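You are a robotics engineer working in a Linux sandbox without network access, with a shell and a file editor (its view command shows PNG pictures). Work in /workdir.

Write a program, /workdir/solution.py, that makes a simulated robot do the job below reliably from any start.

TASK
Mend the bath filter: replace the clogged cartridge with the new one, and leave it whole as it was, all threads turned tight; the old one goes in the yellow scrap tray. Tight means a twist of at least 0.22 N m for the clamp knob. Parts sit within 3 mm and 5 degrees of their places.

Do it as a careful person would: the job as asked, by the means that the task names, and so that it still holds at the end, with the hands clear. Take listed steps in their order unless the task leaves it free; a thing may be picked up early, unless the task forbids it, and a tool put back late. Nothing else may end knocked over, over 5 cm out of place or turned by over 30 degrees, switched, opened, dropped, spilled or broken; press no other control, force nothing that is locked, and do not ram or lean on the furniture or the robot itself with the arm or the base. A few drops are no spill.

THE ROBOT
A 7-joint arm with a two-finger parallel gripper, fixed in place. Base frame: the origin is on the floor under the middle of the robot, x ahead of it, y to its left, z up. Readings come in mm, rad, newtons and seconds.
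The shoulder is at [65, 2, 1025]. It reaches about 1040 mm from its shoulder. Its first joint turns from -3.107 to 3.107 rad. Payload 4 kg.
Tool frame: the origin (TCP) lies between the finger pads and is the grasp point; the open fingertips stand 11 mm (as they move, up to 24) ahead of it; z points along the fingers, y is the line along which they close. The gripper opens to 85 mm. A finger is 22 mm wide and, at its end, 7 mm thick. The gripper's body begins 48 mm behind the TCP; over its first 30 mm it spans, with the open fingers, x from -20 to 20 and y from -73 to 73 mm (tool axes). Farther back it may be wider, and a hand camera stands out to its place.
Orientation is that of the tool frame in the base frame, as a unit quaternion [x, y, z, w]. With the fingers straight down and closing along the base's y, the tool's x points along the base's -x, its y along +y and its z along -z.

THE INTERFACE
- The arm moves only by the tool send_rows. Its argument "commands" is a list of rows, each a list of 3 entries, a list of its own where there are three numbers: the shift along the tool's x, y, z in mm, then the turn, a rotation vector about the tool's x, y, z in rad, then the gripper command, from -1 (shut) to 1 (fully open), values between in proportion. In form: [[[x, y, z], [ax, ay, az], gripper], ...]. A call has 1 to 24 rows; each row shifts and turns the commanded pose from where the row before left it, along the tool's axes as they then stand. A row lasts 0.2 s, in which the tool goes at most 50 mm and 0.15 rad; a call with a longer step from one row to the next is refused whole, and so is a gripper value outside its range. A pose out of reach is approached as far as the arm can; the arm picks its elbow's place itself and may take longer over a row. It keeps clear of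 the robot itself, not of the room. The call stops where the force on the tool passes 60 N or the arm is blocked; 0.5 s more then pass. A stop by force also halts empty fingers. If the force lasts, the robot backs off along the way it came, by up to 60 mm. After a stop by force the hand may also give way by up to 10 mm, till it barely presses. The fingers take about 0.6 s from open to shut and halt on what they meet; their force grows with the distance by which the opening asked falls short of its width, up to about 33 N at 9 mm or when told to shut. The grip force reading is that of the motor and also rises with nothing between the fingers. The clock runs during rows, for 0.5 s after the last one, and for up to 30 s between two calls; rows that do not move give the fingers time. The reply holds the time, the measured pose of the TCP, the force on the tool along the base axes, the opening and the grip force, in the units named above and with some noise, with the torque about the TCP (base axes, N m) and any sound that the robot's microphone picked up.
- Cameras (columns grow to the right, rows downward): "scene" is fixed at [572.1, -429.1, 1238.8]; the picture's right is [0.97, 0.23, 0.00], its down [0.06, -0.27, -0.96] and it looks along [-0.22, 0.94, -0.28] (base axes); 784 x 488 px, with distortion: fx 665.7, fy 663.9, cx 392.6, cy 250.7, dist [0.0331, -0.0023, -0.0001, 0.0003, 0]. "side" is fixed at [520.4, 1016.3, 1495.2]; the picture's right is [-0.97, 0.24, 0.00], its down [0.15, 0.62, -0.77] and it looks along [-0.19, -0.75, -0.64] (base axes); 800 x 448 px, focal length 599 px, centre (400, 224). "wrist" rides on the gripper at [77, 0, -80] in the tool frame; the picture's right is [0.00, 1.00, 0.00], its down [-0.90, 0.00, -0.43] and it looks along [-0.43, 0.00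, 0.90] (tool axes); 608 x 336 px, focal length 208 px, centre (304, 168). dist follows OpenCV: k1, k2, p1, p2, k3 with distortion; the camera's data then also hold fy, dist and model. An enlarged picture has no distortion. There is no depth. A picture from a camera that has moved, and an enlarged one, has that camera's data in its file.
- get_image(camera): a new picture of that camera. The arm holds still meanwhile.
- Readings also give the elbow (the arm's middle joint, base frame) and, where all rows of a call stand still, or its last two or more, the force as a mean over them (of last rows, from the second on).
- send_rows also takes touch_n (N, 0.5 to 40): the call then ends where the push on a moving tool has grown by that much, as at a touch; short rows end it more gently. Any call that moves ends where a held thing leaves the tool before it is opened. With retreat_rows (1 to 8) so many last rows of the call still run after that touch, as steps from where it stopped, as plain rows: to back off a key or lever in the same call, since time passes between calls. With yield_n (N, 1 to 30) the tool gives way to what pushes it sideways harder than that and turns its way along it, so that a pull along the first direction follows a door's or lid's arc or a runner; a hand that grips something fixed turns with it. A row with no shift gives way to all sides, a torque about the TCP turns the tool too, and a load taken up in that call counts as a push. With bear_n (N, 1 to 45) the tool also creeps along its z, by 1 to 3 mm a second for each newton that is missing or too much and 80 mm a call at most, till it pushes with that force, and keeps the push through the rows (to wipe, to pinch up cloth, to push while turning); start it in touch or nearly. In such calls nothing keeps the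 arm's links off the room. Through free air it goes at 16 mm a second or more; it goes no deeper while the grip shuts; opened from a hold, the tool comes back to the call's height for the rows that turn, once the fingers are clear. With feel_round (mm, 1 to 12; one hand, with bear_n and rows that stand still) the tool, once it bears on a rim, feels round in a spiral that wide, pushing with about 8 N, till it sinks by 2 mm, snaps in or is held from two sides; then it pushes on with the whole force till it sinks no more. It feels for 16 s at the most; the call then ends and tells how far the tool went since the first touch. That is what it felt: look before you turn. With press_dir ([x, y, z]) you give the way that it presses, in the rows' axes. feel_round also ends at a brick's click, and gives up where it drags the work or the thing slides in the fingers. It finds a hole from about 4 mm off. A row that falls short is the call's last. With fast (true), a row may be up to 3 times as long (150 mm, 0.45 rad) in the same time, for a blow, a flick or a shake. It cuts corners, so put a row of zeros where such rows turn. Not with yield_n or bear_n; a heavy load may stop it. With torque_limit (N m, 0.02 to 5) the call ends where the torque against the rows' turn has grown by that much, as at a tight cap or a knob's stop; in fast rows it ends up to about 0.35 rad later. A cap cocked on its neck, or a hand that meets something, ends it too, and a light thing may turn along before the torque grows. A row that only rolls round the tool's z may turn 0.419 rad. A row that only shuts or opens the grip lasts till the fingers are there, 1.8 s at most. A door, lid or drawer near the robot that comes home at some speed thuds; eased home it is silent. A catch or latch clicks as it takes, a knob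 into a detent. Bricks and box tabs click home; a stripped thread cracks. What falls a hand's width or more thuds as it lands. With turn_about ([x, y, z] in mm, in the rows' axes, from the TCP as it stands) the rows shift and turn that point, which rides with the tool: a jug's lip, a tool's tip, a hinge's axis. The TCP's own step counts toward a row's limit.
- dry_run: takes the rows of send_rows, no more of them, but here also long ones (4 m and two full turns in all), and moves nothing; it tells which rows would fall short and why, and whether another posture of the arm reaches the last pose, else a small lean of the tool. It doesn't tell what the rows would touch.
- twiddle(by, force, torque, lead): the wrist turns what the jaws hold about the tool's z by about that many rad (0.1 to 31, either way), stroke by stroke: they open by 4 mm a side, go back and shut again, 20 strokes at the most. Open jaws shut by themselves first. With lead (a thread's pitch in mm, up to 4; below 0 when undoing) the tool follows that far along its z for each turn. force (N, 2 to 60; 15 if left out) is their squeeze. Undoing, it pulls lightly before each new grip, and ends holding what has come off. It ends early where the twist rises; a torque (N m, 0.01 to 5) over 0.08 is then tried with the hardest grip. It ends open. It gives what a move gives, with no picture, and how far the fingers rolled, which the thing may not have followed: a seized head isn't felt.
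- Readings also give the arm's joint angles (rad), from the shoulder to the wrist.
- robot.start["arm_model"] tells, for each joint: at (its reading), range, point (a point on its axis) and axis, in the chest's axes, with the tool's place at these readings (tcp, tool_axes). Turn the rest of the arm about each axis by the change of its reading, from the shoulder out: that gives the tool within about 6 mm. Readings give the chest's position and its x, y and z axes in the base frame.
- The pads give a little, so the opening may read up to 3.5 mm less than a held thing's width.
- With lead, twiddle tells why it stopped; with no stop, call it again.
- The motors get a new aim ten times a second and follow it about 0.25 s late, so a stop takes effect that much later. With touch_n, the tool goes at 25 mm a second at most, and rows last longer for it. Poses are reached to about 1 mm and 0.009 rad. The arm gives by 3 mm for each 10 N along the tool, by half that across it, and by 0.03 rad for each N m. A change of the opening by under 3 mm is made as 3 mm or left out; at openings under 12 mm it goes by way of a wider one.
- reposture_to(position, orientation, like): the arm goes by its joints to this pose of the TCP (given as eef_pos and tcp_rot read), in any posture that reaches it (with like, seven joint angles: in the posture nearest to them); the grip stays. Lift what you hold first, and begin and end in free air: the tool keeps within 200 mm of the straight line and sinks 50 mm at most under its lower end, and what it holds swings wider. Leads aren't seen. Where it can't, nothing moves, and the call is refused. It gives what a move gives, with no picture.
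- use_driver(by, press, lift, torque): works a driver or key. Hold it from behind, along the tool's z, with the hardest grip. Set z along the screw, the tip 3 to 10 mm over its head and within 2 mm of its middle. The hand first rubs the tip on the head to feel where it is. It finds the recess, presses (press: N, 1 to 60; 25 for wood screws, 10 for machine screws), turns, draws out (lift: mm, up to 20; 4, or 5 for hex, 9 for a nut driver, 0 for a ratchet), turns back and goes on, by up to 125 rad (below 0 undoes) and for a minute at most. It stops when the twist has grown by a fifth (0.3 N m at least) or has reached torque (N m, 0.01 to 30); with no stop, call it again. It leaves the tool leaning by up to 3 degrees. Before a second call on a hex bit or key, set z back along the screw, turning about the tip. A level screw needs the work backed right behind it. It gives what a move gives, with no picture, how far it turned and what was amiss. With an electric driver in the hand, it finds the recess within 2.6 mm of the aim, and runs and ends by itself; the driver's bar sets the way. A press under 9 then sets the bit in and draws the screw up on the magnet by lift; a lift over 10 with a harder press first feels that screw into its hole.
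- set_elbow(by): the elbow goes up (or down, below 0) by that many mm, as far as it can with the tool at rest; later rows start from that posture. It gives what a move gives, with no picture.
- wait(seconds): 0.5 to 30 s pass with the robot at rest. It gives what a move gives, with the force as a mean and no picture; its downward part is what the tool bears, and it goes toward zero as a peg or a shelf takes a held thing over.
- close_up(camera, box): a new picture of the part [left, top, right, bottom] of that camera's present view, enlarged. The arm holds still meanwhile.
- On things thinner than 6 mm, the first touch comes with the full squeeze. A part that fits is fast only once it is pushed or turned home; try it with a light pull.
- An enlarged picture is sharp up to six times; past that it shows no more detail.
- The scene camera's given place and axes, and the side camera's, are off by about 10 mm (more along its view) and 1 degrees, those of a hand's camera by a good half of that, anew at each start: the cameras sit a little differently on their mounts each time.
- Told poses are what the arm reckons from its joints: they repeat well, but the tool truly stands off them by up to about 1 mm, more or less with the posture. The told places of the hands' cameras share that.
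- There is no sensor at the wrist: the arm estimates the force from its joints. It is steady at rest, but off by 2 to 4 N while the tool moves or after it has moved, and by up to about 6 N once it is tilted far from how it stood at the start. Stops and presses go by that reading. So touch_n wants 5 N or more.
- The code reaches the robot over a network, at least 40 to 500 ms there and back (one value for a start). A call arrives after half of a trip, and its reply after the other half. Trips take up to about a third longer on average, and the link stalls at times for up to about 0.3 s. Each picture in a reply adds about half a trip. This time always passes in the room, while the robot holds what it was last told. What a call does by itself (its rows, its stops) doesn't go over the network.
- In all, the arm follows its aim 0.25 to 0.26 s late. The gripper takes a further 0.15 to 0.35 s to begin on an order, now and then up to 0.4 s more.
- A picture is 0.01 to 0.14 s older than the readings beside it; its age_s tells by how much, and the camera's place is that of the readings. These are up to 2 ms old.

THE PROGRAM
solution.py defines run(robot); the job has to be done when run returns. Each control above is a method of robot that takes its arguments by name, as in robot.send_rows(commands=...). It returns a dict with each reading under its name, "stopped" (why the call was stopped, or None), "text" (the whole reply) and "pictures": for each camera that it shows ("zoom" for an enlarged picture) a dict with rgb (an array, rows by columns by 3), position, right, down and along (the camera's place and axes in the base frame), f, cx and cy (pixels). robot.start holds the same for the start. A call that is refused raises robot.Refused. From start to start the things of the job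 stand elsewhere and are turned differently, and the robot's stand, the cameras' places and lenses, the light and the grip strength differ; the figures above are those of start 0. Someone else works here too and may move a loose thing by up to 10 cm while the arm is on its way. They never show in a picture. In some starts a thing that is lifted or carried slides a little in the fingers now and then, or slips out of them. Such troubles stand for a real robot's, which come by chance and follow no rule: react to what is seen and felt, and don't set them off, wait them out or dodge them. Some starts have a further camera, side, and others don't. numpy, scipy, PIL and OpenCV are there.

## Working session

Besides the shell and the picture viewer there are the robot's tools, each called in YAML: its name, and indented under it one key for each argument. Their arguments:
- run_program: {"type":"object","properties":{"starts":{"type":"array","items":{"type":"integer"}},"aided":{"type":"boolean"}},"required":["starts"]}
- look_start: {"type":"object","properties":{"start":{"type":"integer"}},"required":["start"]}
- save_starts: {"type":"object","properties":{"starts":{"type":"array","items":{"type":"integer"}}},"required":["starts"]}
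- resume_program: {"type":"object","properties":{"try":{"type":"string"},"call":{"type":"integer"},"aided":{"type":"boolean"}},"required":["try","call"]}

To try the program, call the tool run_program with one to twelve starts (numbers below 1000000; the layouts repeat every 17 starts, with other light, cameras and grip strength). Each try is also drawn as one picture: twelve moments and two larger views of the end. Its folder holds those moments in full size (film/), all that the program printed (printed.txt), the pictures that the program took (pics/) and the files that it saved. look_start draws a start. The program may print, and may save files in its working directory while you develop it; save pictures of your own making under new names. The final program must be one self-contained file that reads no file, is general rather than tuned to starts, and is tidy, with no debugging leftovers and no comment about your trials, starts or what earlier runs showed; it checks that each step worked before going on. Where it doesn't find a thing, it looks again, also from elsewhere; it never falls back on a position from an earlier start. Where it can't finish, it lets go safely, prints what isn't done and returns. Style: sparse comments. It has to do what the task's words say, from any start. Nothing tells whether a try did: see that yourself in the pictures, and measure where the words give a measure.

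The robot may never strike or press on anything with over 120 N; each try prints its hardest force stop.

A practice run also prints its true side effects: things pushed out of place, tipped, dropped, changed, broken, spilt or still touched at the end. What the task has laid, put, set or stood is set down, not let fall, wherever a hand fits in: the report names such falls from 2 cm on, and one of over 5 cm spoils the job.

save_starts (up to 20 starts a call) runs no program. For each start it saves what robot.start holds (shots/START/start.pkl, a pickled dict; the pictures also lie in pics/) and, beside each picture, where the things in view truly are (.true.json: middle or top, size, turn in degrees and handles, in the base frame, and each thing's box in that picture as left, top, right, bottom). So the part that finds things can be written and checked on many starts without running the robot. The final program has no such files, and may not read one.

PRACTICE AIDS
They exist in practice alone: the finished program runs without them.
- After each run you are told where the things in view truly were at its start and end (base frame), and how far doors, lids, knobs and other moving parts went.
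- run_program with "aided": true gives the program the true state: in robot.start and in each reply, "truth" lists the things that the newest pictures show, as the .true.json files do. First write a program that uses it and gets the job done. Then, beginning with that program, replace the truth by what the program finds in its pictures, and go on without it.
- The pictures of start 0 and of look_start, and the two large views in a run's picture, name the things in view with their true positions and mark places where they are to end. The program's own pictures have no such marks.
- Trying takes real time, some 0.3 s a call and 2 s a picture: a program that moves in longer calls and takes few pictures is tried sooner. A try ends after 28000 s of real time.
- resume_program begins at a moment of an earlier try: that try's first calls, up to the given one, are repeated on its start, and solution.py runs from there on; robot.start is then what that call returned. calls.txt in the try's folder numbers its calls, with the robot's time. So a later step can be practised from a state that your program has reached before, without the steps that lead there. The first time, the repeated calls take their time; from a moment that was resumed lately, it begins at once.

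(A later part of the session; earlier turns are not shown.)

run_program:
  starts: [1411,1412,1414,1416,1417,1420,1421,1422,1423,1424,1426,1427]
  aided: true

```text
start 1411: the program ran to its end; ended at 342 s after 291 calls; force stops 0; side effects: none; picture: runs/055_start1411/film.png
truly, at the start (base frame, mm): new cartridge middle [600.0, 332.0, 810.0], turned 74.0 degrees; filter bowl middle [495.0, 453.0, 862.0], turned -45.0 degrees; clamp knob middle [495.0, 453.0, 941.0], turned -45.0 degrees; clogged cartridge middle [495.0, 453.0, 854.0], turned -45.0 degrees; yellow scrap tray top [258.0, 563.0, 764.0], turned -41.0 degrees
truly, at the end (base frame, mm): new cartridge middle [600.0, 332.0, 810.0], turned 74.0 degrees; filter bowl middle [590.0, 956.0, 800.0], turned -39.0 degrees; clamp knob middle [410.0, 593.0, 773.0], turned -105.0 degrees; clogged cartridge middle [494.0, 452.0, 854.0], turned -45.0 degrees; yellow scrap tray top [249.0, 555.0, 764.0], turned -41.0 degrees; filter base middle [495.0, 453.0, 850.0], turned -45.0 degrees; yellow scrap tray middle [249.0, 555.0, 777.0], turned -41.0 degrees
DROP filter bowl [341.0, 627.0, 1094.0]
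Mishap: test drop.
Mishap: the hand has no room for the filter bowl.
Mishap: the hand has no room for the filter bowl.
Mishap: the hand has no room for the filter bowl.
Mishap: the hand has no room for the filter bowl.
Mishap: the hand has no room for the filter bowl.
Mishap: the hand has no room for the filter bowl.
Mishap: the hand has no room for the filter bowl.
Mishap: the hand has no room for the filter bowl.
Mishap: the hand has no room for the filter bowl.
Not done: taking the bowl off, scrapping the clogged cartridge, fitting the new cartridge, fitting the bowl, screwing the knob on tight, checking the scrap tray

start 1412: the program ran to its end; ended at 732 s after 558 calls; force stops 0; side effects: none; picture: runs/055_start1412/film.png
truly, at the start (base frame, mm): new cartridge middle [605.0, 37.0, 810.0], turned 145.0 degrees; filter bowl middle [460.0, 276.0, 862.0], turned -45.0 degrees; clamp knob middle [460.0, 276.0, 941.0], turned -45.0 degrees; clogged cartridge middle [460.0, 276.0, 854.0], turned -45.0 degrees; yellow scrap tray top [255.0, 395.0, 764.0], turned -14.0 degrees; filter base middle [460.0, 276.0, 850.0], turned -45.0 degrees
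truly, at the end (base frame, mm): new cartridge middle [459.0, 275.0, 854.0], turned 176.0 degrees; filter bowl middle [460.0, 275.0, 862.0], turned -146.0 degrees; clamp knob middle [460.0, 275.0, 941.0], turned -55.0 degrees; clogged cartridge middle [251.0, 391.0, 814.0], turned -14.0 degrees; yellow scrap tray top [253.0, 394.0, 764.0], turned -13.0 degrees; filter base middle [460.0, 275.0, 850.0], turned -45.0 degrees; yellow scrap tray middle [253.0, 394.0, 777.0], turned -13.0 degrees
DROP filter bowl [401.0, 412.0, 1092.0]
Mishap: test drop.
DROP filter bowl [386.0, 446.0, 1094.0]
Mishap: test drop.
The filter is mended.

start 1414: the program ran to its end; ended at 818 s after 599 calls; force stops 0; side effects: none; picture: runs/055_start1414/film.png
truly, at the start (base frame, mm): new cartridge middle [758.0, 126.0, 810.0], turned 17.0 degrees; filter bowl middle [601.0, 276.0, 862.0], turned -45.0 degrees; clamp knob middle [601.0, 276.0, 941.0], turned -45.0 degrees; clogged cartridge middle [601.0, 276.0, 854.0], turned -45.0 degrees; yellow scrap tray top [370.0, 396.0, 764.0], turned -81.0 degrees
truly, at the end (base frame, mm): new cartridge middle [600.0, 276.0, 854.0], turned 35.0 degrees; filter bowl middle [601.0, 276.0, 862.0], turned -123.0 degrees; clamp knob middle [601.0, 276.0, 941.0], turned -33.0 degrees; clogged cartridge middle [364.0, 396.0, 814.0], turned -22.0 degrees; yellow scrap tray top [370.0, 396.0, 764.0], turned -81.0 degrees; filter base middle [601.0, 276.0, 850.0], turned -45.0 degrees; yellow scrap tray middle [370.0, 396.0, 777.0], turned -81.0 degrees
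DROP filter bowl [503.0, 512.0, 1092.0]
Mishap: test drop.
Mishap: the fingers met something by the filter bowl.
DROP filter bowl [530.0, 443.0, 1094.0]
Mishap: test drop.
Mishap: the clamp knob is not where it was.
The filter is mended.

start 1416: the program ran to its end; ended at 756 s after 542 calls; force stops 0; side effects: none; picture: runs/055_start1416/film.png
truly, at the start (base frame, mm): new cartridge middle [614.0, 275.0, 810.0], turned 28.0 degrees; filter bowl middle [459.0, 347.0, 862.0], turned -45.0 degrees; clamp knob middle [459.0, 347.0, 941.0], turned -45.0 degrees; clogged cartridge middle [459.0, 347.0, 854.0], turned -45.0 degrees; yellow scrap tray top [279.0, 533.0, 764.0], turned -50.0 degrees
truly, at the end (base frame, mm): new cartridge middle [460.0, 348.0, 854.0], turned 42.0 degrees; filter bowl middle [459.0, 347.0, 862.0], turned 169.0 degrees; clamp knob middle [460.0, 347.0, 941.0], turned -56.0 degrees; clogged cartridge middle [274.0, 534.0, 814.0], turned -18.0 degrees; yellow scrap tray top [278.0, 533.0, 764.0], turned -51.0 degrees; filter base middle [460.0, 347.0, 850.0], turned -45.0 degrees; yellow scrap tray middle [278.0, 533.0, 777.0], turned -51.0 degrees
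DROP filter bowl [447.0, 380.0, 1094.0]
Mishap: test drop.
The filter is mended.

start 1417: the program ran to its end; ended at 766 s after 558 calls; force stops 0; side effects: none; picture: runs/055_start1417/film.png
truly, at the start (base frame, mm): new cartridge middle [502.0, 143.0, 810.0], turned -145.0 degrees; filter bowl middle [424.0, 311.0, 862.0], turned -45.0 degrees; clamp knob middle [424.0, 311.0, 941.0], turned -45.0 degrees; clogged cartridge middle [424.0, 311.0, 854.0], turned -45.0 degrees; yellow scrap tray top [246.0, 440.0, 764.0], turned -30.0 degrees; filter base middle [424.0, 311.0, 850.0], turned -45.0 degrees; sponge middle [707.0, 311.0, 776.0]
truly, at the end (base frame, mm): new cartridge middle [424.0, 311.0, 854.0], turned -124.0 degrees; filter bowl middle [423.0, 311.0, 862.0], turned -137.0 degrees; clamp knob middle [424.0, 311.0, 941.0], turned 130.0 degrees; clogged cartridge middle [243.0, 443.0, 814.0], turned -17.0 degrees; yellow scrap tray top [246.0, 440.0, 764.0], turned -30.0 degrees; filter base middle [424.0, 311.0, 850.0], turned -45.0 degrees; yellow scrap tray middle [246.0, 440.0, 777.0], turned -30.0 degrees
DROP filter bowl [422.0, 309.0, 1096.0]
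Mishap: test drop.
The filter is mended.

start 1420: the program ran to its end; ended at 400 s after 526 calls; force stops 0; side effects: none; picture: runs/055_start1420/film.png
truly, at the start (base frame, mm): new cartridge middle [685.0, 103.0, 810.0], turned -43.0 degrees; filter bowl middle [495.0, 241.0, 862.0], turned -45.0 degrees; clamp knob middle [495.0, 241.0, 941.0], turned -45.0 degrees; clogged cartridge middle [495.0, 241.0, 854.0], turned -45.0 degrees; yellow scrap tray top [282.0, 344.0, 764.0], turned -83.0 degrees; yellow scrap tray middle [282.0, 344.0, 777.0], turned -83.0 degrees; filter base middle [495.0, 241.0, 850.0], turned -45.0 degrees
truly, at the end (base frame, mm): new cartridge middle [685.0, 103.0, 810.0], turned -43.0 degrees; filter bowl middle [353.0, 708.0, 800.0], turned -40.0 degrees; clamp knob middle [371.0, 496.0, 773.0], turned -106.0 degrees; clogged cartridge middle [496.0, 241.0, 854.0], turned -45.0 degrees; yellow scrap tray top [171.0, 375.0, 764.0], turned -77.0 degrees; filter base middle [495.0, 241.0, 850.0], turned -45.0 degrees
DROP filter bowl [400.0, 448.0, 1092.0]
Mishap: test drop.
Mishap: stopped in row 17: the arm was blocked; the commanded pose is now the measured one.
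Mishap: stopped in row 14: the arm was blocked (upper arm on something outside); the commanded pose is now the measured one.
Mishap: the hand has no room for the filter bowl.
Mishap: the hand has no room for the filter bowl.
Mishap: the hand has no room for the filter bowl.
Mishap: the hand has no room for the filter bowl.
Mishap: the hand has no room for the filter bowl.
Mishap: the hand has no room for the filter bowl.
Mishap: the hand has no room for the filter bowl.
Not done: taking the bowl off, scrapping the clogged cartridge, fitting the new cartridge, fitting the bowl, screwing the knob on tight, checking the scrap tray

start 1421: the program ran to its end; ended at 1079 s after 701 calls; force stops 0; side effects: none; picture: runs/055_start1421/film.png
truly, at the start (base frame, mm): new cartridge middle [627.0, 190.0, 810.0], turned 149.0 degrees; filter bowl middle [530.0, 417.0, 862.0], turned -45.0 degrees; clamp knob middle [530.0, 417.0, 941.0], turned -45.0 degrees; clogged cartridge middle [530.0, 417.0, 854.0], turned -45.0 degrees; yellow scrap tray top [295.0, 528.0, 764.0], turned -61.0 degrees; filter base middle [530.0, 417.0, 850.0], turned -45.0 degrees
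truly, at the end (base frame, mm): new cartridge middle [530.0, 417.0, 854.0], turned 174.0 degrees; filter bowl middle [531.0, 417.0, 862.0], turned -176.0 degrees; clamp knob middle [530.0, 417.0, 941.0], turned 9.0 degrees; clogged cartridge middle [254.0, 560.0, 814.0], turned -6.0 degrees; yellow scrap tray top [259.0, 559.0, 764.0], turned -44.0 degrees; filter base middle [530.0, 417.0, 850.0], turned -45.0 degrees
DROP filter bowl [401.0, 585.0, 1093.0]
Mishap: test drop.
Mishap: stopped in row 2: the held thing left the tool; the commanded pose is now the measured one.
Mishap: stopped in row 4: the held thing left the tool; the commanded pose is now the measured one.
DROP filter bowl [527.0, 414.0, 1096.0]
Mishap: test drop.
Mishap: stopped in row 6: the held thing left the tool; the commanded pose is now the measured one.
Mishap: the clamp knob is not where it was.
The filter is mended.

start 1422: the program ran to its end; ended at 922 s after 633 calls; force stops 0; side effects: none; picture: runs/055_start1422/film.png
truly, at the start (base frame, mm): new cartridge middle [791.0, 181.0, 810.0], turned -142.0 degrees; filter bowl middle [601.0, 346.0, 862.0], turned -45.0 degrees; clamp knob middle [601.0, 346.0, 941.0], turned -45.0 degrees; clogged cartridge middle [601.0, 346.0, 854.0], turned -45.0 degrees; yellow scrap tray top [383.0, 490.0, 764.0], turned -67.0 degrees
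truly, at the end (base frame, mm): new cartridge middle [600.0, 345.0, 854.0], turned -132.0 degrees; filter bowl middle [600.0, 346.0, 862.0], turned 105.0 degrees; clamp knob middle [601.0, 346.0, 941.0], turned 114.0 degrees; clogged cartridge middle [376.0, 490.0, 814.0], turned -20.0 degrees; yellow scrap tray top [382.0, 490.0, 764.0], turned -67.0 degrees; filter base middle [601.0, 346.0, 850.0], turned -46.0 degrees; yellow scrap tray middle [382.0, 490.0, 777.0], turned -67.0 degrees
DROP filter bowl [482.0, 605.0, 1004.0]
Mishap: test drop.
DROP filter bowl [599.0, 345.0, 1097.0]
Mishap: test drop.
The filter is mended.

start 1423: the program ran to its end; ended at 995 s after 701 calls; force stops 0; side effects: none; picture: runs/055_start1423/film.png
truly, at the start (base frame, mm): new cartridge middle [708.0, 157.0, 810.0], turned 102.0 degrees; filter bowl middle [530.0, 276.0, 862.0], turned -45.0 degrees; clamp knob middle [530.0, 276.0, 941.0], turned -45.0 degrees; clogged cartridge middle [530.0, 276.0, 854.0], turned -45.0 degrees; yellow scrap tray top [321.0, 417.0, 764.0], turned -63.0 degrees; yellow scrap tray middle [321.0, 417.0, 777.0], turned -63.0 degrees; filter base middle [530.0, 276.0, 850.0], turned -45.0 degrees
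truly, at the end (base frame, mm): new cartridge middle [530.0, 276.0, 854.0], turned 115.0 degrees; filter bowl middle [531.0, 277.0, 862.0], turned 39.0 degrees; clamp knob middle [531.0, 276.0, 941.0], turned -92.0 degrees; clogged cartridge middle [292.0, 420.0, 814.0], turned -27.0 degrees; yellow scrap tray top [290.0, 421.0, 764.0], turned -75.0 degrees; filter base middle [531.0, 276.0, 850.0], turned -45.0 degrees; yellow scrap tray middle [290.0, 421.0, 777.0], turned -75.0 degrees
DROP filter bowl [386.0, 614.0, 1091.0]
Mishap: test drop.
DROP filter bowl [456.0, 442.0, 1093.0]
Mishap: test drop.
Mishap: something is in the way.
Mishap: something is in the way.
Mishap: the clamp knob is not where it was.
The filter is mended.

start 1424: the program ran to its end; ended at 466 s after 332 calls; force stops 0; side effects: none; picture: runs/055_start1424/film.png
truly, at the start (base frame, mm): new cartridge middle [785.0, 202.0, 810.0], turned 177.0 degrees; filter bowl middle [636.0, 311.0, 862.0], turned -45.0 degrees; clamp knob middle [636.0, 311.0, 941.0], turned -45.0 degrees; clogged cartridge middle [636.0, 311.0, 854.0], turned -45.0 degrees; yellow scrap tray top [418.0, 492.0, 764.0], turned -40.0 degrees; yellow scrap tray middle [418.0, 492.0, 777.0], turned -40.0 degrees; filter base middle [636.0, 311.0, 850.0], turned -45.0 degrees
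truly, at the end (base frame, mm): new cartridge middle [785.0, 202.0, 810.0], turned 177.0 degrees; filter bowl middle [732.0, 789.0, 800.0], turned -49.0 degrees; clamp knob middle [316.0, 631.0, 773.0], turned -97.0 degrees; clogged cartridge middle [636.0, 311.0, 854.0], turned -45.0 degrees; yellow scrap tray top [418.0, 492.0, 764.0], turned -40.0 degrees; filter base middle [636.0, 311.0, 850.0], turned -45.0 degrees
DROP filter bowl [498.0, 533.0, 1095.0]
Mishap: test drop.
Mishap: stopped in row 4: the held thing left the tool; the commanded pose is now the measured one.
Mishap: the filter bowl slipped out.
Mishap: the arm fell short.
Mishap: there is no clear way up.
Mishap: the arm fell short.
Mishap: the arm fell short.
Mishap: the arm fell short.
Mishap: the arm fell short.
Mishap: the arm fell short.
Not done: taking the bowl off, scrapping the clogged cartridge, fitting the new cartridge, fitting the bowl, screwing the knob on tight, checking the scrap tray

start 1426: the program ran to its end; ended at 879 s after 530 calls; force stops 0; side effects: none; picture: runs/055_start1426/film.png
truly, at the start (base frame, mm): new cartridge middle [668.0, 141.0, 810.0], turned -95.0 degrees; filter bowl middle [530.0, 276.0, 862.0], turned -45.0 degrees; clamp knob middle [530.0, 276.0, 941.0], turned -45.0 degrees; clogged cartridge middle [530.0, 276.0, 854.0], turned -45.0 degrees; yellow scrap tray top [308.0, 417.0, 764.0], turned -56.0 degrees; filter base middle [530.0, 276.0, 850.0], turned -45.0 degrees
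truly, at the end (base frame, mm): new cartridge middle [531.0, 277.0, 854.0], turned -77.0 degrees; filter bowl middle [531.0, 277.0, 862.0], turned -45.0 degrees; clamp knob middle [531.0, 277.0, 941.0], turned -67.0 degrees; clogged cartridge middle [306.0, 412.0, 814.0], turned -16.0 degrees; yellow scrap tray top [308.0, 417.0, 764.0], turned -56.0 degrees; filter base middle [531.0, 277.0, 850.0], turned -45.0 degrees; yellow scrap tray middle [308.0, 417.0, 777.0], turned -56.0 degrees
DROP filter bowl [465.0, 534.0, 1091.0]
Mishap: test drop.
DROP filter bowl [476.0, 602.0, 1017.0]
Mishap: test drop.
The filter is mended.

start 1427: the program ran to its end; ended at 911 s after 651 calls; force stops 0; side effects: none; picture: runs/055_start1427/film.png
truly, at the start (base frame, mm): new cartridge middle [561.0, 142.0, 810.0], turned -37.0 degrees; filter bowl middle [424.0, 311.0, 862.0], turned -45.0 degrees; clamp knob middle [424.0, 311.0, 941.0], turned -45.0 degrees; clogged cartridge middle [424.0, 311.0, 854.0], turned -45.0 degrees; yellow scrap tray top [261.0, 437.0, 764.0], turned -52.0 degrees; yellow scrap tray middle [261.0, 437.0, 777.0], turned -52.0 degrees
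truly, at the end (base frame, mm): new cartridge middle [425.0, 311.0, 854.0], turned -12.0 degrees; filter bowl middle [425.0, 312.0, 862.0], turned -175.0 degrees; clamp knob middle [425.0, 312.0, 941.0], turned -46.0 degrees; clogged cartridge middle [257.0, 438.0, 814.0], turned -19.0 degrees; yellow scrap tray top [258.0, 439.0, 764.0], turned -52.0 degrees; filter base middle [425.0, 312.0, 850.0], turned -45.0 degrees; yellow scrap tray middle [258.0, 439.0, 777.0], turned -52.0 degrees
DROP filter bowl [353.0, 446.0, 1092.0]
Mishap: test drop.
DROP filter bowl [247.0, 648.0, 1091.0]
Mishap: test drop.
Mishap: the filter bowl did not stay put.
Mishap: stopped in row 2: the held thing left the tool; the commanded pose is now the measured one.
The filter is mended.
```

```bash
cd /workdir; awk '/PRINT DROP/{n++} n==1' runs/055_start1420/log.txt | head -64 | cut -c1-230
```

```text
PRINT DROP filter bowl [400.0, 448.0, 1092.0]
 !! carry test drop
 !! park test drop
PRINT Mishap: test drop.
recover filter bowl
   #199 send 1  t 275.0 [400.3, 447.9, 1092.0] F [0.0, 0.6, -0.2] 0.06 o 57.3 0.0 j [0.4, 0.6, -1.1, 1.2, 0.7, 1.4, -0.5] 
locate filter bowl [400.3, 447.9, 1092.0]
   #200 send 2  t 276.0 [374.9, 415.4, 1129.1] F [0.2, -0.1, -1.0] 0.03 o 57.3 0.1 j [0.2, 0.5, -1.2, 1.4, 0.6, 1.3, -0.5] 
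   #201 send 1  t 276.9 [376.5, 416.4, 1129.5] F [0.0, 0.0, -1.6] 0.04 o 57.3 0.0 j [0.2, 0.5, -1.2, 1.4, 0.6, 1.3, -0.4] 
   #202 repo 0 {'position': [376.2598683583845, 415.93013808829005, 1129.589525054243]} t 280.5 [376.2, 415.8, 1130.0] F [1.0, -1.0, -0.4] -0.02 o 57.3 0.0 j [0.8, 0.2, -0.2, 1.4, 0.1, 1.2, -0.0] 
   #203 send 1  t 281.4 [376.3, 415.7, 1129.7] F [1.8, -0.1, -0.4] -0.05 o 57.3 0.0 j [0.8, 0.2, -0.2, 1.4, 0.0, 1.2, -0.0] 
   #204 send 1  t 282.6 [376.3, 415.8, 1129.6] F [1.7, -0.1, -0.5] -0.06 o 85.1 0.0 j [0.8, 0.2, -0.2, 1.4, 0.0, 1.2, -0.0] 
   #205 pic47 {'camera': 'wrist'}
   #206 pic48 {'camera': 'wrist', 'box': [254, 44, 429, 141]}
 -> spot filter bowl P[577.5, 530.5, 800.5]/90.4 ERR [0.8, -1.9, -3.0] tilt 90 yaw -54.0 m0.00c0.87 m0.00c0.81 m0.47c0.74
take filter bowl
approach filter bowl
   #207 send 1  t 288.9 [376.3, 415.8, 1129.7] F [1.7, -0.1, -0.4] -0.07 o 57.3 0.0 j [0.8, 0.2, -0.2, 1.4, 0.0, 1.2, -0.0] 
   #208 dry every row is in reach
   #209 send 8  t 291.6 [570.2, 524.6, 959.3] F [1.5, 0.1, -1.6] 0.13 o 57.3 0.1 j [0.8, 1.1, -0.0, 0.4, 0.1, 1.5, -0.2] 
   #210 send 5 {'touch_n': 12} t 295.5 [573.3, 528.1, 877.7] F [1.0, -0.5, -0.4] 0.08 o 57.3 0.0 j [0.8, 1.1, -0.0, 0.6, 0.1, 1.3, -0.2] 
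   #211 pic49 {'camera': 'wrist', 'box': [133, 145, 479, 336]}
 -> inspect filter bowl P[576.0, 534.0, 801.5]/90.8 ERR [-0.6, 1.6, -1.6] tilt 90 yaw -54.0 m0.00c0.81 m0.47c0.74 m0.76c1.00
   #212 send 1  t 296.7 [572.4, 531.2, 880.0] F [-0.2, -0.4, -0.8] -0.12 o 57.3 0.1 j [0.8, 1.1, -0.0, 0.6, 0.1, 1.3, -0.2] 
   #213 send 1  t 297.5 [572.9, 532.2, 879.6] F [1.0, -0.4, -1.3] 0.12 o 57.3 0.0 j [0.8, 1.1, -0.0, 0.6, 0.1, 1.3, -0.2] 
   #214 pic50 {'camera': 'wrist', 'box': [134, 145, 478, 336]}
 -> inspect filter bowl P[575.9, 533.9, 801.1]/90.8 ERR [-0.7, 1.5, -1.9] tilt 90 yaw -54.0 m0.47c0.74 m0.76c1.00 m0.76c1.00
   #215 send 4 {'touch_n': 8} t 301.0 [572.8, 531.0, 814.9] F [1.0, -0.8, 0.8] 0.07 o 57.3 0.6 j [0.8, 1.1, -0.0, 0.7, 0.1, 1.1, -0.2] 
   #216 pic51 {'camera': 'wrist', 'box': [48, 52, 561, 336]}
 -> inspect filter bowl P[574.8, 533.6, 802.0]/90.5 ERR [-0.8, 1.2, -1.4] tilt 90 yaw -54.0 m0.76c1.00 m0.76c1.00 m0.80c1.00
   #217 send 1  t 302.2 [570.3, 530.8, 815.8] F [1.8, -1.0, -0.4] 0.11 o 57.3 0.4 j [0.8, 1.1, -0.0, 0.7, 0.1, 1.1, -0.2] 
   #218 send 1  t 303.0 [571.7, 531.3, 815.5] F [2.6, -1.8, -0.4] 0.18 o 57.3 0.0 j [0.8, 1.1, -0.0, 0.7, 0.1, 1.1, -0.2] 
   #219 send 1  t 304.9 [572.0, 532.2, 819.2] F [1.9, -1.2, 1.9] 0.1 o 37.6 28.6 j [0.8, 1.1, -0.0, 0.7, 0.1, 1.1, -0.2] 
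lift filter bowl
   #220 pic52 {'camera': 'wrist', 'box': [58, 60, 556, 336]}
 -> check_hold filter bowl P[573.2, 534.2, 800.2]/92.0 ERR [-1.0, 1.6, -1.4] tilt 92 yaw -56.0 m0.77c1.00 m0.77c1.00 m0.00c0.79
   #221 send 2  t 306.3 [571.1, 531.8, 840.6] F [1.5, -0.1, -2.0] 0.02 o 37.6 28.3 j [0.8, 1.1, -0.0, 0.7, 0.1, 1.2, -0.2] 
secure
   #222 pic53 {'camera': 'wrist', 'box': [55, 61, 552, 336]}
 -> check_hold filter bowl P[572.2, 534.0, 822.2]/92.1 ERR [-1.0, 1.5, -0.3] tilt 92 yaw -56.0 m0.83c1.00 m0.84c1.00 m0.00c0.79
park
carry ([338.58, 589.1, 759.59] [290.58, 625.1, 759.59] [254.58, 673.1, 759.59]) 35 (P[0.0, 0.0, 132.0]/0.0 P[66.0, 0.4, 41.5]/90.0) 0.00
   #223 dry every row is in reach
   #224 send 3  t 308.1 [570.6, 531.5, 941.8] F [0.2, -0.8, -2.6] 0.16 o 37.6 28.7 j [0.8, 1.1, -0.0, 0.4, 0.1, 1.5, -0.2] 
secure
   #225 pic54 {'camera': 'wrist', 'box': [54, 60, 552, 336]}
 -> check_hold filter bowl P[572.2, 533.7, 925.2]/92.1 ERR [-1.1, 1.3, -0.4] tilt 92 yaw -56.0 m0.82c1.00 m0.82c1.00 m0.00c0.79
   #226 send 2  t 309.6 [561.6, 521.0, 985.8] F [0.4, -1.5, -2.7] 0.07 o 37.6 28.8 j [0.8, 1.0, -0.0, 0.4, 0.1, 1.5, -0.2] 
secure
   #227 pic55 {'camera': 'wrist', 'box': [51, 56, 556, 336]}
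 -> check_hold filter bowl P[562.7, 523.3, 966.5]/91.8 ERR [-0.6, 1.9, -0.4] tilt 92 yaw -56.0 m0.82c1.00 m0.81c1.00 m0.00c0.92
   #228 send 17  t 314.1 [332.9, 597.4, 996.0] F [-4.1, 0.0, -11.3] -0.79 o 37.6 28.2 j [0.1, 1.8, -1.7, 1.5, 0.5, 0.5, 1.3] stopped in row 17: the arm was blocked; the commanded pose is now the  the forearm leant on something, up
 !! carry stopped in row 17: the arm was blocked; the commanded pose is now the measured one
 !! park stopped in row 17: the arm was blocked; the commanded pose is now the measured one
 !! take stopped in row 17: the arm was blocked; the commanded pose is now the measured one
PRINT Mishap: stopped in row 17: the arm was blocked; the commanded pose is now the measured one.
recover filter bowl
   #229 send 2  t 315.1 [333.1, 597.7, 1022.4] F [-2.6, -2.2, -0.7] -0.84 o 37.6 28.8 j [0.1, 1.8, -1.8, 1.5, 0.5, 0.5, 1.3]  the forearm leant on something, up to 11 N: hardest press of base, trunk or arm so far:35 N stops so far
take filter bowl
park
carry ([254.58, 661.1, 759.59] [218.58, 709.1, 759.59] [438.58, 565.1, 759.59]) 35 (P[0.0, 0.0, 132.0]/0.0 P[66.0, 0.4, 41.5]/90.0) 0.00
   #230 dry every row is in reach
   #231 send 17  t 320.5 [254.9, 602.3, 1052.5] F [-0.4, 2.4, 0.9] -0.27 o 37.6 28.6 j [1.2, 2.0, -2.1, 1.7, 1.0, -2.1, 2.2] stopped in row 14: the arm was blocked (upper arm on something outside the upper arm leant on something, 
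 !! carry stopped in row 14: the arm was blocked (upper arm on something outside); the commanded pose is now the measured one
```

```bash
cd /workdir; awk '/PRINT DROP/{n++} n==1' runs/055_start1424/log.txt | grep -v " !! \(take\|put\|fit\|lift\|park\|carry\)" | head -135 | cut -c1-200
```

```text
PRINT DROP filter bowl [498.0, 533.0, 1095.0]
PRINT Mishap: test drop.
recover filter bowl
   #202 send 1  t 289.8 [498.3, 533.1, 1094.6] F [0.1, 1.8, -1.4] -0.11 o 57.2 0.0 j [0.8, 0.9, -0.3, 0.4, 0.3, 1.6, -0.1] 
locate filter bowl [498.3, 533.1, 1094.6]
   #203 send 2  t 291.1 [472.9, 502.0, 1131.2] F [-0.7, 0.4, -0.2] -0.02 o 57.2 0.0 j [0.7, 0.6, -0.4, 0.9, 0.3, 1.4, -0.1] 
   #204 send 1  t 292.0 [472.9, 502.0, 1131.4] F [-1.5, 0.3, -0.8] -0.01 o 57.2 0.0 j [0.7, 0.6, -0.4, 0.8, 0.3, 1.4, -0.1] 
   #205 repo 0 {'position': [473.013732227196, 502.10637707330665, 1131.6748593501152]} t 294.1 [473.0, 501.9, 1131.5] F [-1.3, -0.8, -0.5] -0.06 o 57.2 0.0 j [0.9, 0.6, 0.1, 0.8, -0.1, 1.4, 0.0] 
   #206 send 1  t 294.9 [473.0, 502.1, 1132.6] F [-0.9, 0.4, -0.8] -0.06 o 57.2 0.1 j [0.9, 0.6, 0.1, 0.9, -0.1, 1.3, 0.0] 
   #207 send 1  t 296.4 [473.2, 502.1, 1132.3] F [-0.9, 0.7, -1.0] -0.1 o 85.3 0.0 j [0.9, 0.6, 0.1, 0.9, -0.1, 1.3, 0.0] 
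   #208 pic47 {'camera': 'wrist'}
   #209 pic48 {'camera': 'wrist', 'box': [226, 1, 401, 98]}
 -> spot filter bowl P[669.7, 712.9, 802.8]/90.6 ERR [2.8, -1.1, 3.5] tilt 90 yaw -42.0 m0.00c1.00 m0.00c1.00 m0.00c1.00
take filter bowl
approach filter bowl
   #210 send 1  t 301.8 [473.2, 502.1, 1132.3] F [-0.8, 0.5, -0.9] -0.1 o 57.2 0.0 j [0.9, 0.6, 0.1, 0.9, -0.1, 1.3, 0.0] 
   #211 dry every row is in reach
   #212 send 9  t 305.4 [664.2, 707.6, 963.0] F [-0.3, 0.8, -2.3] -0.12 o 57.2 0.1 j [0.9, 1.2, 0.1, 0.5, -0.1, 0.6, -0.0] 
   #213 send 5 {'touch_n': 12} t 310.3 [664.7, 707.7, 875.3] F [-0.5, 1.1, 0.3] 0.05 o 57.2 0.0 j [0.9, 1.2, 0.1, 0.6, -0.1, 0.4, 0.0] 
   #214 pic49 {'camera': 'wrist', 'box': [139, 75, 467, 256]}
 -> inspect filter bowl P[667.9, 713.3, 803.2]/89.0 ERR [1.0, -0.6, 2.0] tilt 90 yaw -42.0 m0.00c1.00 m0.00c1.00 m0.63c1.00
   #215 send 1  t 311.4 [662.9, 707.7, 876.4] F [0.7, 1.2, -0.4] 0.03 o 57.2 0.0 j [0.9, 1.2, 0.1, 0.6, -0.1, 0.4, -0.0] 
   #216 send 1  t 313.1 [662.9, 707.9, 876.1] F [-0.3, 1.2, -0.4] -0.06 o 57.2 0.1 j [0.9, 1.2, 0.1, 0.6, -0.1, 0.4, -0.0] 
   #217 pic50 {'camera': 'wrist', 'box': [140, 77, 464, 256]}
 -> inspect filter bowl P[667.5, 713.2, 803.4]/89.0 ERR [0.6, -0.8, 2.2] tilt 90 yaw -42.0 m0.00c1.00 m0.63c1.00 m0.64c1.00
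   #218 send 4 {'touch_n': 8} t 316.9 [662.5, 708.4, 812.2] F [-0.7, -1.0, 0.6] 0.05 o 57.2 0.0 j [0.9, 1.3, 0.1, 0.6, -0.1, 0.3, -0.0] 
   #219 pic51 {'camera': 'wrist', 'box': [72, 1, 534, 256]}
 -> inspect filter bowl P[667.3, 712.8, 801.4]/90.1 ERR [0.4, -1.0, 1.6] tilt 90 yaw -42.0 m0.63c1.00 m0.64c1.00 m0.69c0.98
   #220 send 1  t 318.0 [662.1, 707.6, 811.4] F [-1.5, 0.7, -0.1] -0.14 o 57.2 0.1 j [0.9, 1.3, 0.1, 0.7, -0.1, 0.3, -0.0] 
   #221 send 1  t 319.0 [662.6, 707.2, 810.7] F [-1.0, 0.1, -0.7] -0.03 o 57.2 0.2 j [0.9, 1.3, 0.1, 0.7, -0.1, 0.3, -0.0] 
   #222 send 1  t 320.9 [662.5, 707.2, 810.5] F [-0.8, 0.2, -0.6] -0.03 o 38.2 30.8 j [0.9, 1.3, 0.1, 0.7, -0.1, 0.3, -0.0] 
lift filter bowl
   #223 pic52 {'camera': 'wrist', 'box': [70, 0, 534, 256]}
 -> check_hold filter bowl P[667.9, 712.5, 801.5]/89.7 ERR [0.7, -1.2, 1.2] tilt 90 yaw -41.0 m0.64c0.90 m0.49c0.90 m0.46c0.89
   #224 send 2  t 322.4 [662.6, 706.9, 835.3] F [-0.2, 0.0, -2.4] -0.04 o 38.2 30.7 j [0.9, 1.3, 0.1, 0.6, -0.1, 0.4, -0.0] 
secure
   #225 pic53 {'camera': 'wrist', 'box': [71, 0, 534, 255]}
 -> check_hold filter bowl P[667.8, 712.0, 826.8]/89.3 ERR [0.6, -1.6, 1.9] tilt 89 yaw -41.0 m0.66c0.90 m0.65c0.89 m0.44c0.87
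park
carry ([532.76, 574.45, 761.67] [484.76, 614.45, 761.67] [396.76, 662.45, 761.67]) 35 (P[0.0, 0.0, 132.0]/0.0 P[66.0, 0.1, 41.5]/90.0) 0.00
   #226 dry every row is in reach
   #227 send 4  t 324.3 [662.9, 706.1, 971.2] F [-1.2, -1.1, 0.6] -0.08 o 8.3 2.5 j [0.9, 1.1, 0.1, 0.5, -0.1, 0.6, -0.0] stopped in row 4: the held thing left the tool; the commanded pose is 
PRINT Mishap: stopped in row 4: the held thing left the tool; the commanded pose is now the measured one.
recover filter bowl
   #228 send 1  t 326.0 [663.0, 706.5, 970.7] F [-1.7, 0.1, -0.9] -0.18 o 57.2 0.1 j [0.9, 1.1, 0.1, 0.5, -0.1, 0.6, -0.0] 
locate filter bowl [663.0, 706.5, 970.7]
   #229 send 8  t 328.3 [485.2, 496.8, 1131.5] F [-0.2, 0.7, -1.9] 0.09 o 56.9 0.2 j [0.9, 0.4, 0.0, 1.2, -0.0, 0.9, 0.0] 
   #230 send 1  t 329.2 [486.6, 497.6, 1132.8] F [0.0, -0.1, -0.8] 0.01 o 57.2 0.0 j [0.9, 0.4, 0.0, 1.2, -0.0, 0.9, 0.0] 
   #231 repo 0 {'position': [485.6344776882114, 497.5468052363627, 1131.6748593501152]} t 330.9 [485.5, 497.9, 1131.8] F [-0.7, -0.3, -2.0] -0.11 o 57.2 0.0 j [0.7, 0.4, -0.3, 1.2, 0.2, 0.9, -0.1] 
   #232 send 1  t 332.4 [485.5, 497.8, 1132.0] F [0.2, 0.1, -1.3] 0.03 o 85.3 0.1 j [0.7, 0.4, -0.3, 1.2, 0.2, 0.9, -0.1] 
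   #233 pic54 {'camera': 'wrist'}
   #234 pic55 {'camera': 'wrist', 'box': [232, 2, 382, 84]}
 -> spot filter bowl P[693.5, 731.3, 803.1]/90.0 ERR [2.2, -1.3, 3.1] tilt 90 yaw -41.0 m0.00c1.00 m0.00c1.00 m0.00c1.00
take filter bowl
approach filter bowl
   #235 send 1  t 335.1 [485.5, 497.7, 1132.0] F [0.2, 0.2, -1.4] 0.02 o 57.2 0.0 j [0.7, 0.4, -0.3, 1.2, 0.2, 0.9, -0.1] 
   #236 dry every row is in reach
   #237 send 9  t 337.9 [688.8, 724.7, 962.3] F [0.3, -0.2, 0.1] -0.06 o 57.2 0.1 j [0.8, 1.2, -0.2, 0.4, 0.3, 0.5, -0.1] 
   #238 send 5 {'touch_n': 12} t 342.1 [688.2, 726.5, 873.9] F [-0.8, 0.7, -0.4] -0.02 o 57.2 0.1 j [0.8, 1.3, -0.2, 0.5, 0.3, 0.4, -0.2] 
   #239 pic56 {'camera': 'wrist', 'box': [141, 86, 465, 264]}
 -> inspect filter bowl P[691.7, 731.7, 802.3]/89.7 ERR [0.5, -1.0, 1.9] tilt 90 yaw -41.0 m0.00c1.00 m0.00c1.00 m0.59c1.00
   #240 send 1  t 343.2 [687.6, 725.8, 876.0] F [-0.6, 0.9, -1.1] -0.18 o 57.2 0.2 j [0.8, 1.3, -0.2, 0.5, 0.3, 0.4, -0.2] 
   #241 send 1  t 344.2 [685.8, 725.9, 873.7] F [-0.2, 0.0, -1.8] -0.01 o 57.2 0.2 j [0.8, 1.3, -0.2, 0.6, 0.3, 0.3, -0.2] 
   #242 pic57 {'camera': 'wrist', 'box': [143, 86, 464, 263]}
 -> inspect filter bowl P[691.7, 731.3, 802.0]/89.8 ERR [0.5, -1.3, 1.8] tilt 90 yaw -41.0 m0.00c1.00 m0.59c1.00 m0.68c1.00
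   #243 send 4 {'touch_n': 8} t 347.8 [686.3, 725.0, 810.1] F [-0.9, -0.3, 0.1] -0.08 o 57.2 0.0 j [0.8, 1.4, -0.1, 0.6, 0.3, 0.3, -0.2] 
   #244 pic58 {'camera': 'wrist', 'box': [80, 11, 524, 256]}
 -> inspect filter bowl P[691.6, 731.5, 800.8]/90.4 ERR [0.3, -1.2, 1.2] tilt 90 yaw -41.0 m0.59c1.00 m0.68c1.00 m0.76c1.00
   #245 send 1  t 349.0 [687.3, 726.0, 809.6] F [-1.5, -0.1, -0.8] -0.08 o 57.2 0.1 j [0.8, 1.4, -0.1, 0.5, 0.3, 0.3, -0.2] 
   #246 send 1  t 349.8 [686.5, 725.3, 808.7] F [-2.0, 0.6, -0.8] -0.19 o 57.2 0.0 j [0.8, 1.4, -0.1, 0.6, 0.3, 0.3, -0.2] 
   #247 send 1  t 351.6 [686.2, 725.3, 808.3] F [-1.7, 0.6, -0.8] -0.26 o 36.7 30.9 j [0.8, 1.4, -0.1, 0.6, 0.3, 0.3, -0.2] 
lift filter bowl
   #248 pic59 {'camera': 'wrist', 'box': [78, 9, 525, 256]}
 -> check_hold filter bowl P[691.9, 731.1, 800.8]/90.3 ERR [0.8, -1.6, 1.1] tilt 90 yaw -42.0 m0.68c0.93 m0.55c0.93 m0.54c0.94
   #249 send 2  t 352.9 [685.9, 725.6, 833.7] F [-0.3, 0.7, -0.7] 0.05 o 36.7 0.1 j [0.8, 1.4, -0.1, 0.6, 0.3, 0.3, -0.2] 
secure
 !! check_hold the filter bowl slipped out
 !! secure the filter bowl slipped out
PRINT Mishap: the filter bowl slipped out.
recover filter bowl
   #250 send 1  t 354.6 [685.4, 725.7, 833.8] F [0.2, 0.0, -2.0] -0.15 o 57.6 0.1 j [0.8, 1.3, -0.1, 0.6, 0.3, 0.3, -0.2] 
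locate filter bowl [685.4, 725.7, 833.8]
   #251 send 4  t 356.2 [686.0, 725.1, 961.5] F [0.3, -0.5, -1.0] 0.02 o 57.2 0.1 j [0.8, 1.2, -0.2, 0.5, 0.3, 0.5, -0.1] 
   #252 send 9  t 359.5 [488.3, 496.8, 1131.3] F [-0.6, 0.0, -2.2] 0.03 o 57.6 0.1 j [0.7, 0.4, -0.3, 1.3, 0.2, 0.8, -0.1] 
   #253 send 1  t 361.1 [488.1, 494.7, 1132.1] F [-1.2, 0.2, -1.2] -0.19 o 57.6 0.0 j [0.7, 0.4, -0.3, 1.3, 0.2, 0.8, -0.1] 
   #254 repo 0 {'position': [488.0480854298503, 495.4879100992628, 1131.6748593501152]} t 363.5 [488.3, 495.7, 1131.2] F [-1.1, 0.1, 0.8] -0.14 o 57.6 0.1 j [1.1, 0.4, 0.4, 1.3, -0.2, 0.8, 0.2] 
   #255 send 1  t 364.5 [487.4, 495.1, 1131.8] F [-0.7, -0.4, 0.2] -0.18 o 57.6 0.0 j [1.1, 0.4, 0.4, 1.3, -0.2, 0.8, 0.2] 
   #256 send 1  t 365.8 [487.9, 495.4, 1132.2] F [-0.9, -0.6, 0.6] -0.14 o 85.3 0.0 j [1.1, 0.4, 0.4, 1.3, -0.2, 0.8, 0.2] 
   #257 pic60 {'camera': 'wrist'}
   #258 pic61 {'camera': 'wrist', 'box': [228, 11, 374, 92]}
 -> spot filter bowl P[683.9, 744.9, 802.8]/90.0 ERR [1.6, -0.6, 2.8] tilt 90 yaw -49.0 m0.00c0.91 m0.00c1.00 m0.00c1.00
take filter bowl
approach filter bowl
   #259 send 1  t 368.5 [487.9, 495.4, 1132.2] F [-1.0, -0.3, 0.5] -0.16 o 57.2 0.0 j [1.1, 0.4, 0.4, 1.3, -0.2, 0.8, 0.2] 
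   #260 dry every row is in reach
   #261 send 9  t 372.2 [675.0, 735.2, 963.1] F [-0.3, 0.6, -2.1] -0.18 o 57.2 0.0 j [1.0, 1.2, 0.5, 0.4, -0.3, 0.6, -0.2] 
   #262 send 1  t 373.1 [677.1, 738.2, 907.8] F [-1.1, 1.1, -2.7] -0.25 o 57.2 0.0 j [1.0, 1.3, 0.5, 0.4, -0.3, 0.5, -0.2] 
 !! approach the arm fell short
PRINT Mishap: the arm fell short.
recover filter bowl
   #263 send 1  t 374.7 [677.5, 740.1, 923.2] F [-1.5, -0.2, -0.9] -0.08 o 57.2 0.3 j [1.0, 1.3, 0.5, 0.4, -0.3, 0.5, -0.2] 
locate filter bowl [683.93, 744.94, 802.78]
   #264 send 1  t 375.6 [674.1, 736.8, 975.7] F [-0.8, -0.3, 2.0] 0.0 o 57.2 0.2 j [1.0, 1.2, 0.5, 0.4, -0.3, 0.6, -0.2] 
 !! locate there is no clear way up
 !! recover there is no clear way up
PRINT Mishap: there is no clear way up.
recover filter bowl
locate filter bowl [683.93, 744.94, 802.78]
   #265 send 9  t 378.9 [483.2, 501.4, 1121.2] F [-2.4, 1.6, -1.7] -0.31 o 57.2 0.2 j [1.1, 0.4, 0.3, 1.3, -0.2, 0.8, 0.2] 
   #266 send 1  t 380.5 [480.2, 501.5, 1132.5] F [-2.0, 0.8, -3.0] -0.26 o 57.2 0.0 j [1.1, 0.4, 0.3, 1.3, -0.2, 0.8, 0.2] 
   #267 repo 0 {'position': [481.04635333072065, 501.40507794796116, 1131.6748593501152]} t 381.4 [480.9, 502.3, 1131.3] F [-2.4, 1.0, -2.4] -0.33 o 57.2 0.2 j [1.1, 0.4, 0.3, 1.3, -0.2, 0.8, 0.2] 
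   #268 send 1  t 382.3 [481.0, 499.9, 1131.5] F [-2.2, 1.1, -2.5] -0.19 o 57.2 0.2 j [1.1, 0.4, 0.3, 1.3, -0.2, 0.8, 0.1] 
   #269 send 1  t 383.6 [480.7, 500.5, 1132.2] F [-1.7, 2.0, -2.2] -0.18 o 85.3 0.1 j [1.1, 0.4, 0.3, 1.3, -0.2, 0.8, 0.2] 
   #270 pic62 {'camera': 'wrist'}
   #271 pic63 {'camera': 'wrist', 'box': [234, 15, 379, 95]}
 -> spot filter bowl P[683.9, 745.1, 802.6]/90.0 ERR [1.6, -0.5, 2.6] tilt 90 yaw -49.0 m0.76c1.00 m0.00c1.00 m0.00c0.92
take filter bowl
approach filter bowl
   #272 send 1  t 386.2 [480.7, 500.5, 1132.1] F [-1.8, 2.0, -2.2] -0.2 o 57.2 0.0 j [1.1, 0.4, 0.3, 1.3, -0.2, 0.8, 0.2] 
   #273 dry every row is in reach
   #274 send 9  t 389.1 [677.4, 735.2, 963.0] F [-0.5, 1.0, -0.1] -0.24 o 57.2 0.1 j [1.0, 1.2, 0.5, 0.4, -0.3, 0.6, -0.2] 
   #275 send 1  t 390.0 [677.3, 738.9, 911.6] F [-0.4, 0.5, -1.7] 0.01 o 57.2 0.1 j [1.0, 1.3, 0.5, 0.4, -0.3, 0.5, -0.2] 
 !! approach the arm fell short
PRINT Mishap: the arm fell short.
recover filter bowl
   #276 send 1  t 390.9 [677.4, 740.4, 926.3] F [-1.0, 0.5, 0.1] -0.11 o 57.2 0.1 j [1.0, 1.3, 0.5, 0.4, -0.3, 0.5, -0.2] 
locate filter bowl [683.91, 745.05, 802.55]
   #277 send 1  t 391.7 [674.2, 738.1, 970.7] F [-1.9, 1.2, 0.0] -0.1 o 57.2 0.1 j [1.0, 1.2, 0.5, 0.4, -0.3, 0.6, -0.2] 
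   #278 send 9  t 395.0 [483.4, 501.6, 1124.0] F [-0.6, 0.7, -1.4] -0.08 o 57.2 0.1 j [1.1, 0.4, 0.3, 1.3, -0.2, 0.8, 0.2] 
   #279 send 1  t 396.6 [480.0, 501.6, 1132.3] F [0.0, 1.2, -1.3] -0.21 o 57.2 0.0 j [1.1, 0.4, 0.3, 1.3, -0.2, 0.8, 0.2] 
   #280 repo 0 {'position': [481.00188037559934, 501.4421242986674, 1131.6748593501152]} t 397.5 [480.6, 501.0, 1131.3] F [-0.6, 1.1, -1.2] -0.1 o 57.2 0.1 j [1.1, 0.4, 0.3, 1.3, -0.2, 0.8, 0.2] 
   #281 send 1  t 398.4 [480.9, 501.4, 1131.4] F [-0.3, 0.6, 0.2] -0.08 o 57.2 0.1 j [1.1, 0.4, 0.3, 1.3, -0.2, 0.8, 0.2] 
   #282 send 1  t 399.6 [481.5, 502.1, 1131.5] F [-0.7, 0.7, -1.1] -0.03 o 85.3 0.2 j [1.1, 0.4, 0.3, 1.3, -0.2, 0.8, 0.2] 
   #283 pic64 {'camera': 'wrist'}
   #284 pic65 {'camera': 'wrist', 'box': [235, 17, 379, 97]}
```

View /workdir/runs/055_start1420/film.png

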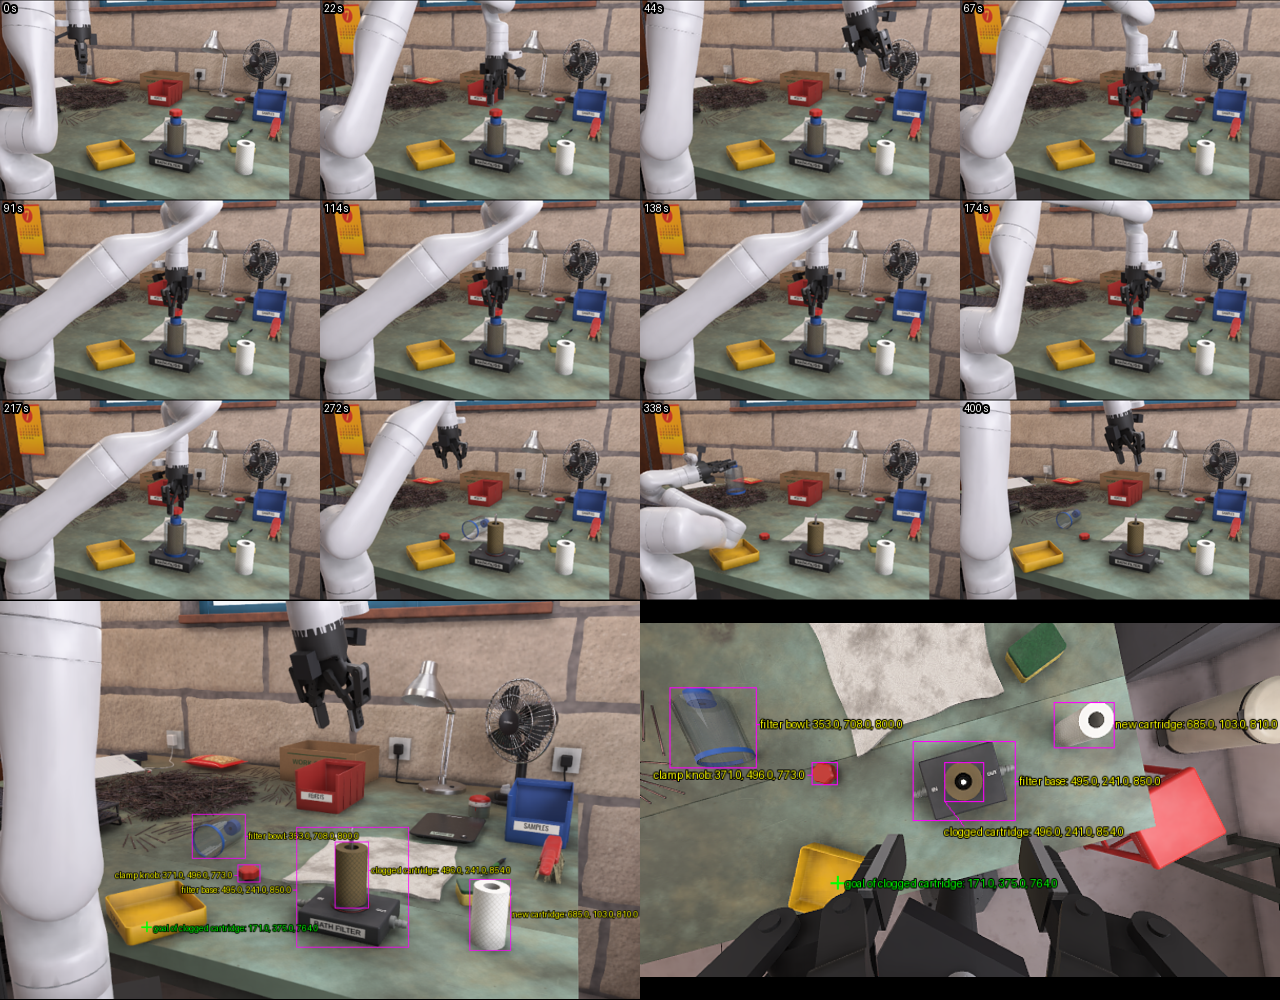

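```bash
cd /workdir; ls; wc -l src/*.py; cat build.sh; ls runs | tail -20
```

```text
build.sh
dev
ls_starts.py
pics
runs
shots
solution.py
src
start0
  423 src/a_vision.py
  158 src/b_bench.py
  174 src/c_arm.py
  637 src/d_job.py
 1392 total
#!/bin/bash
cd /workdir
cat src/a_vision.py src/b_bench.py src/c_arm.py src/d_job.py "$@" > solution.py && python -c "import ast;ast.parse(open('solution.py').read())" && wc -l solution.py
052_start1413
053_start1413
054_start1411
054_start1415
054_start1417
054_start1420
054_start1425
054_start1427
055_start1411
055_start1412
055_start1414
055_start1416
055_start1417
055_start1420
055_start1421
055_start1422
055_start1423
055_start1424
055_start1426
055_start1427
```

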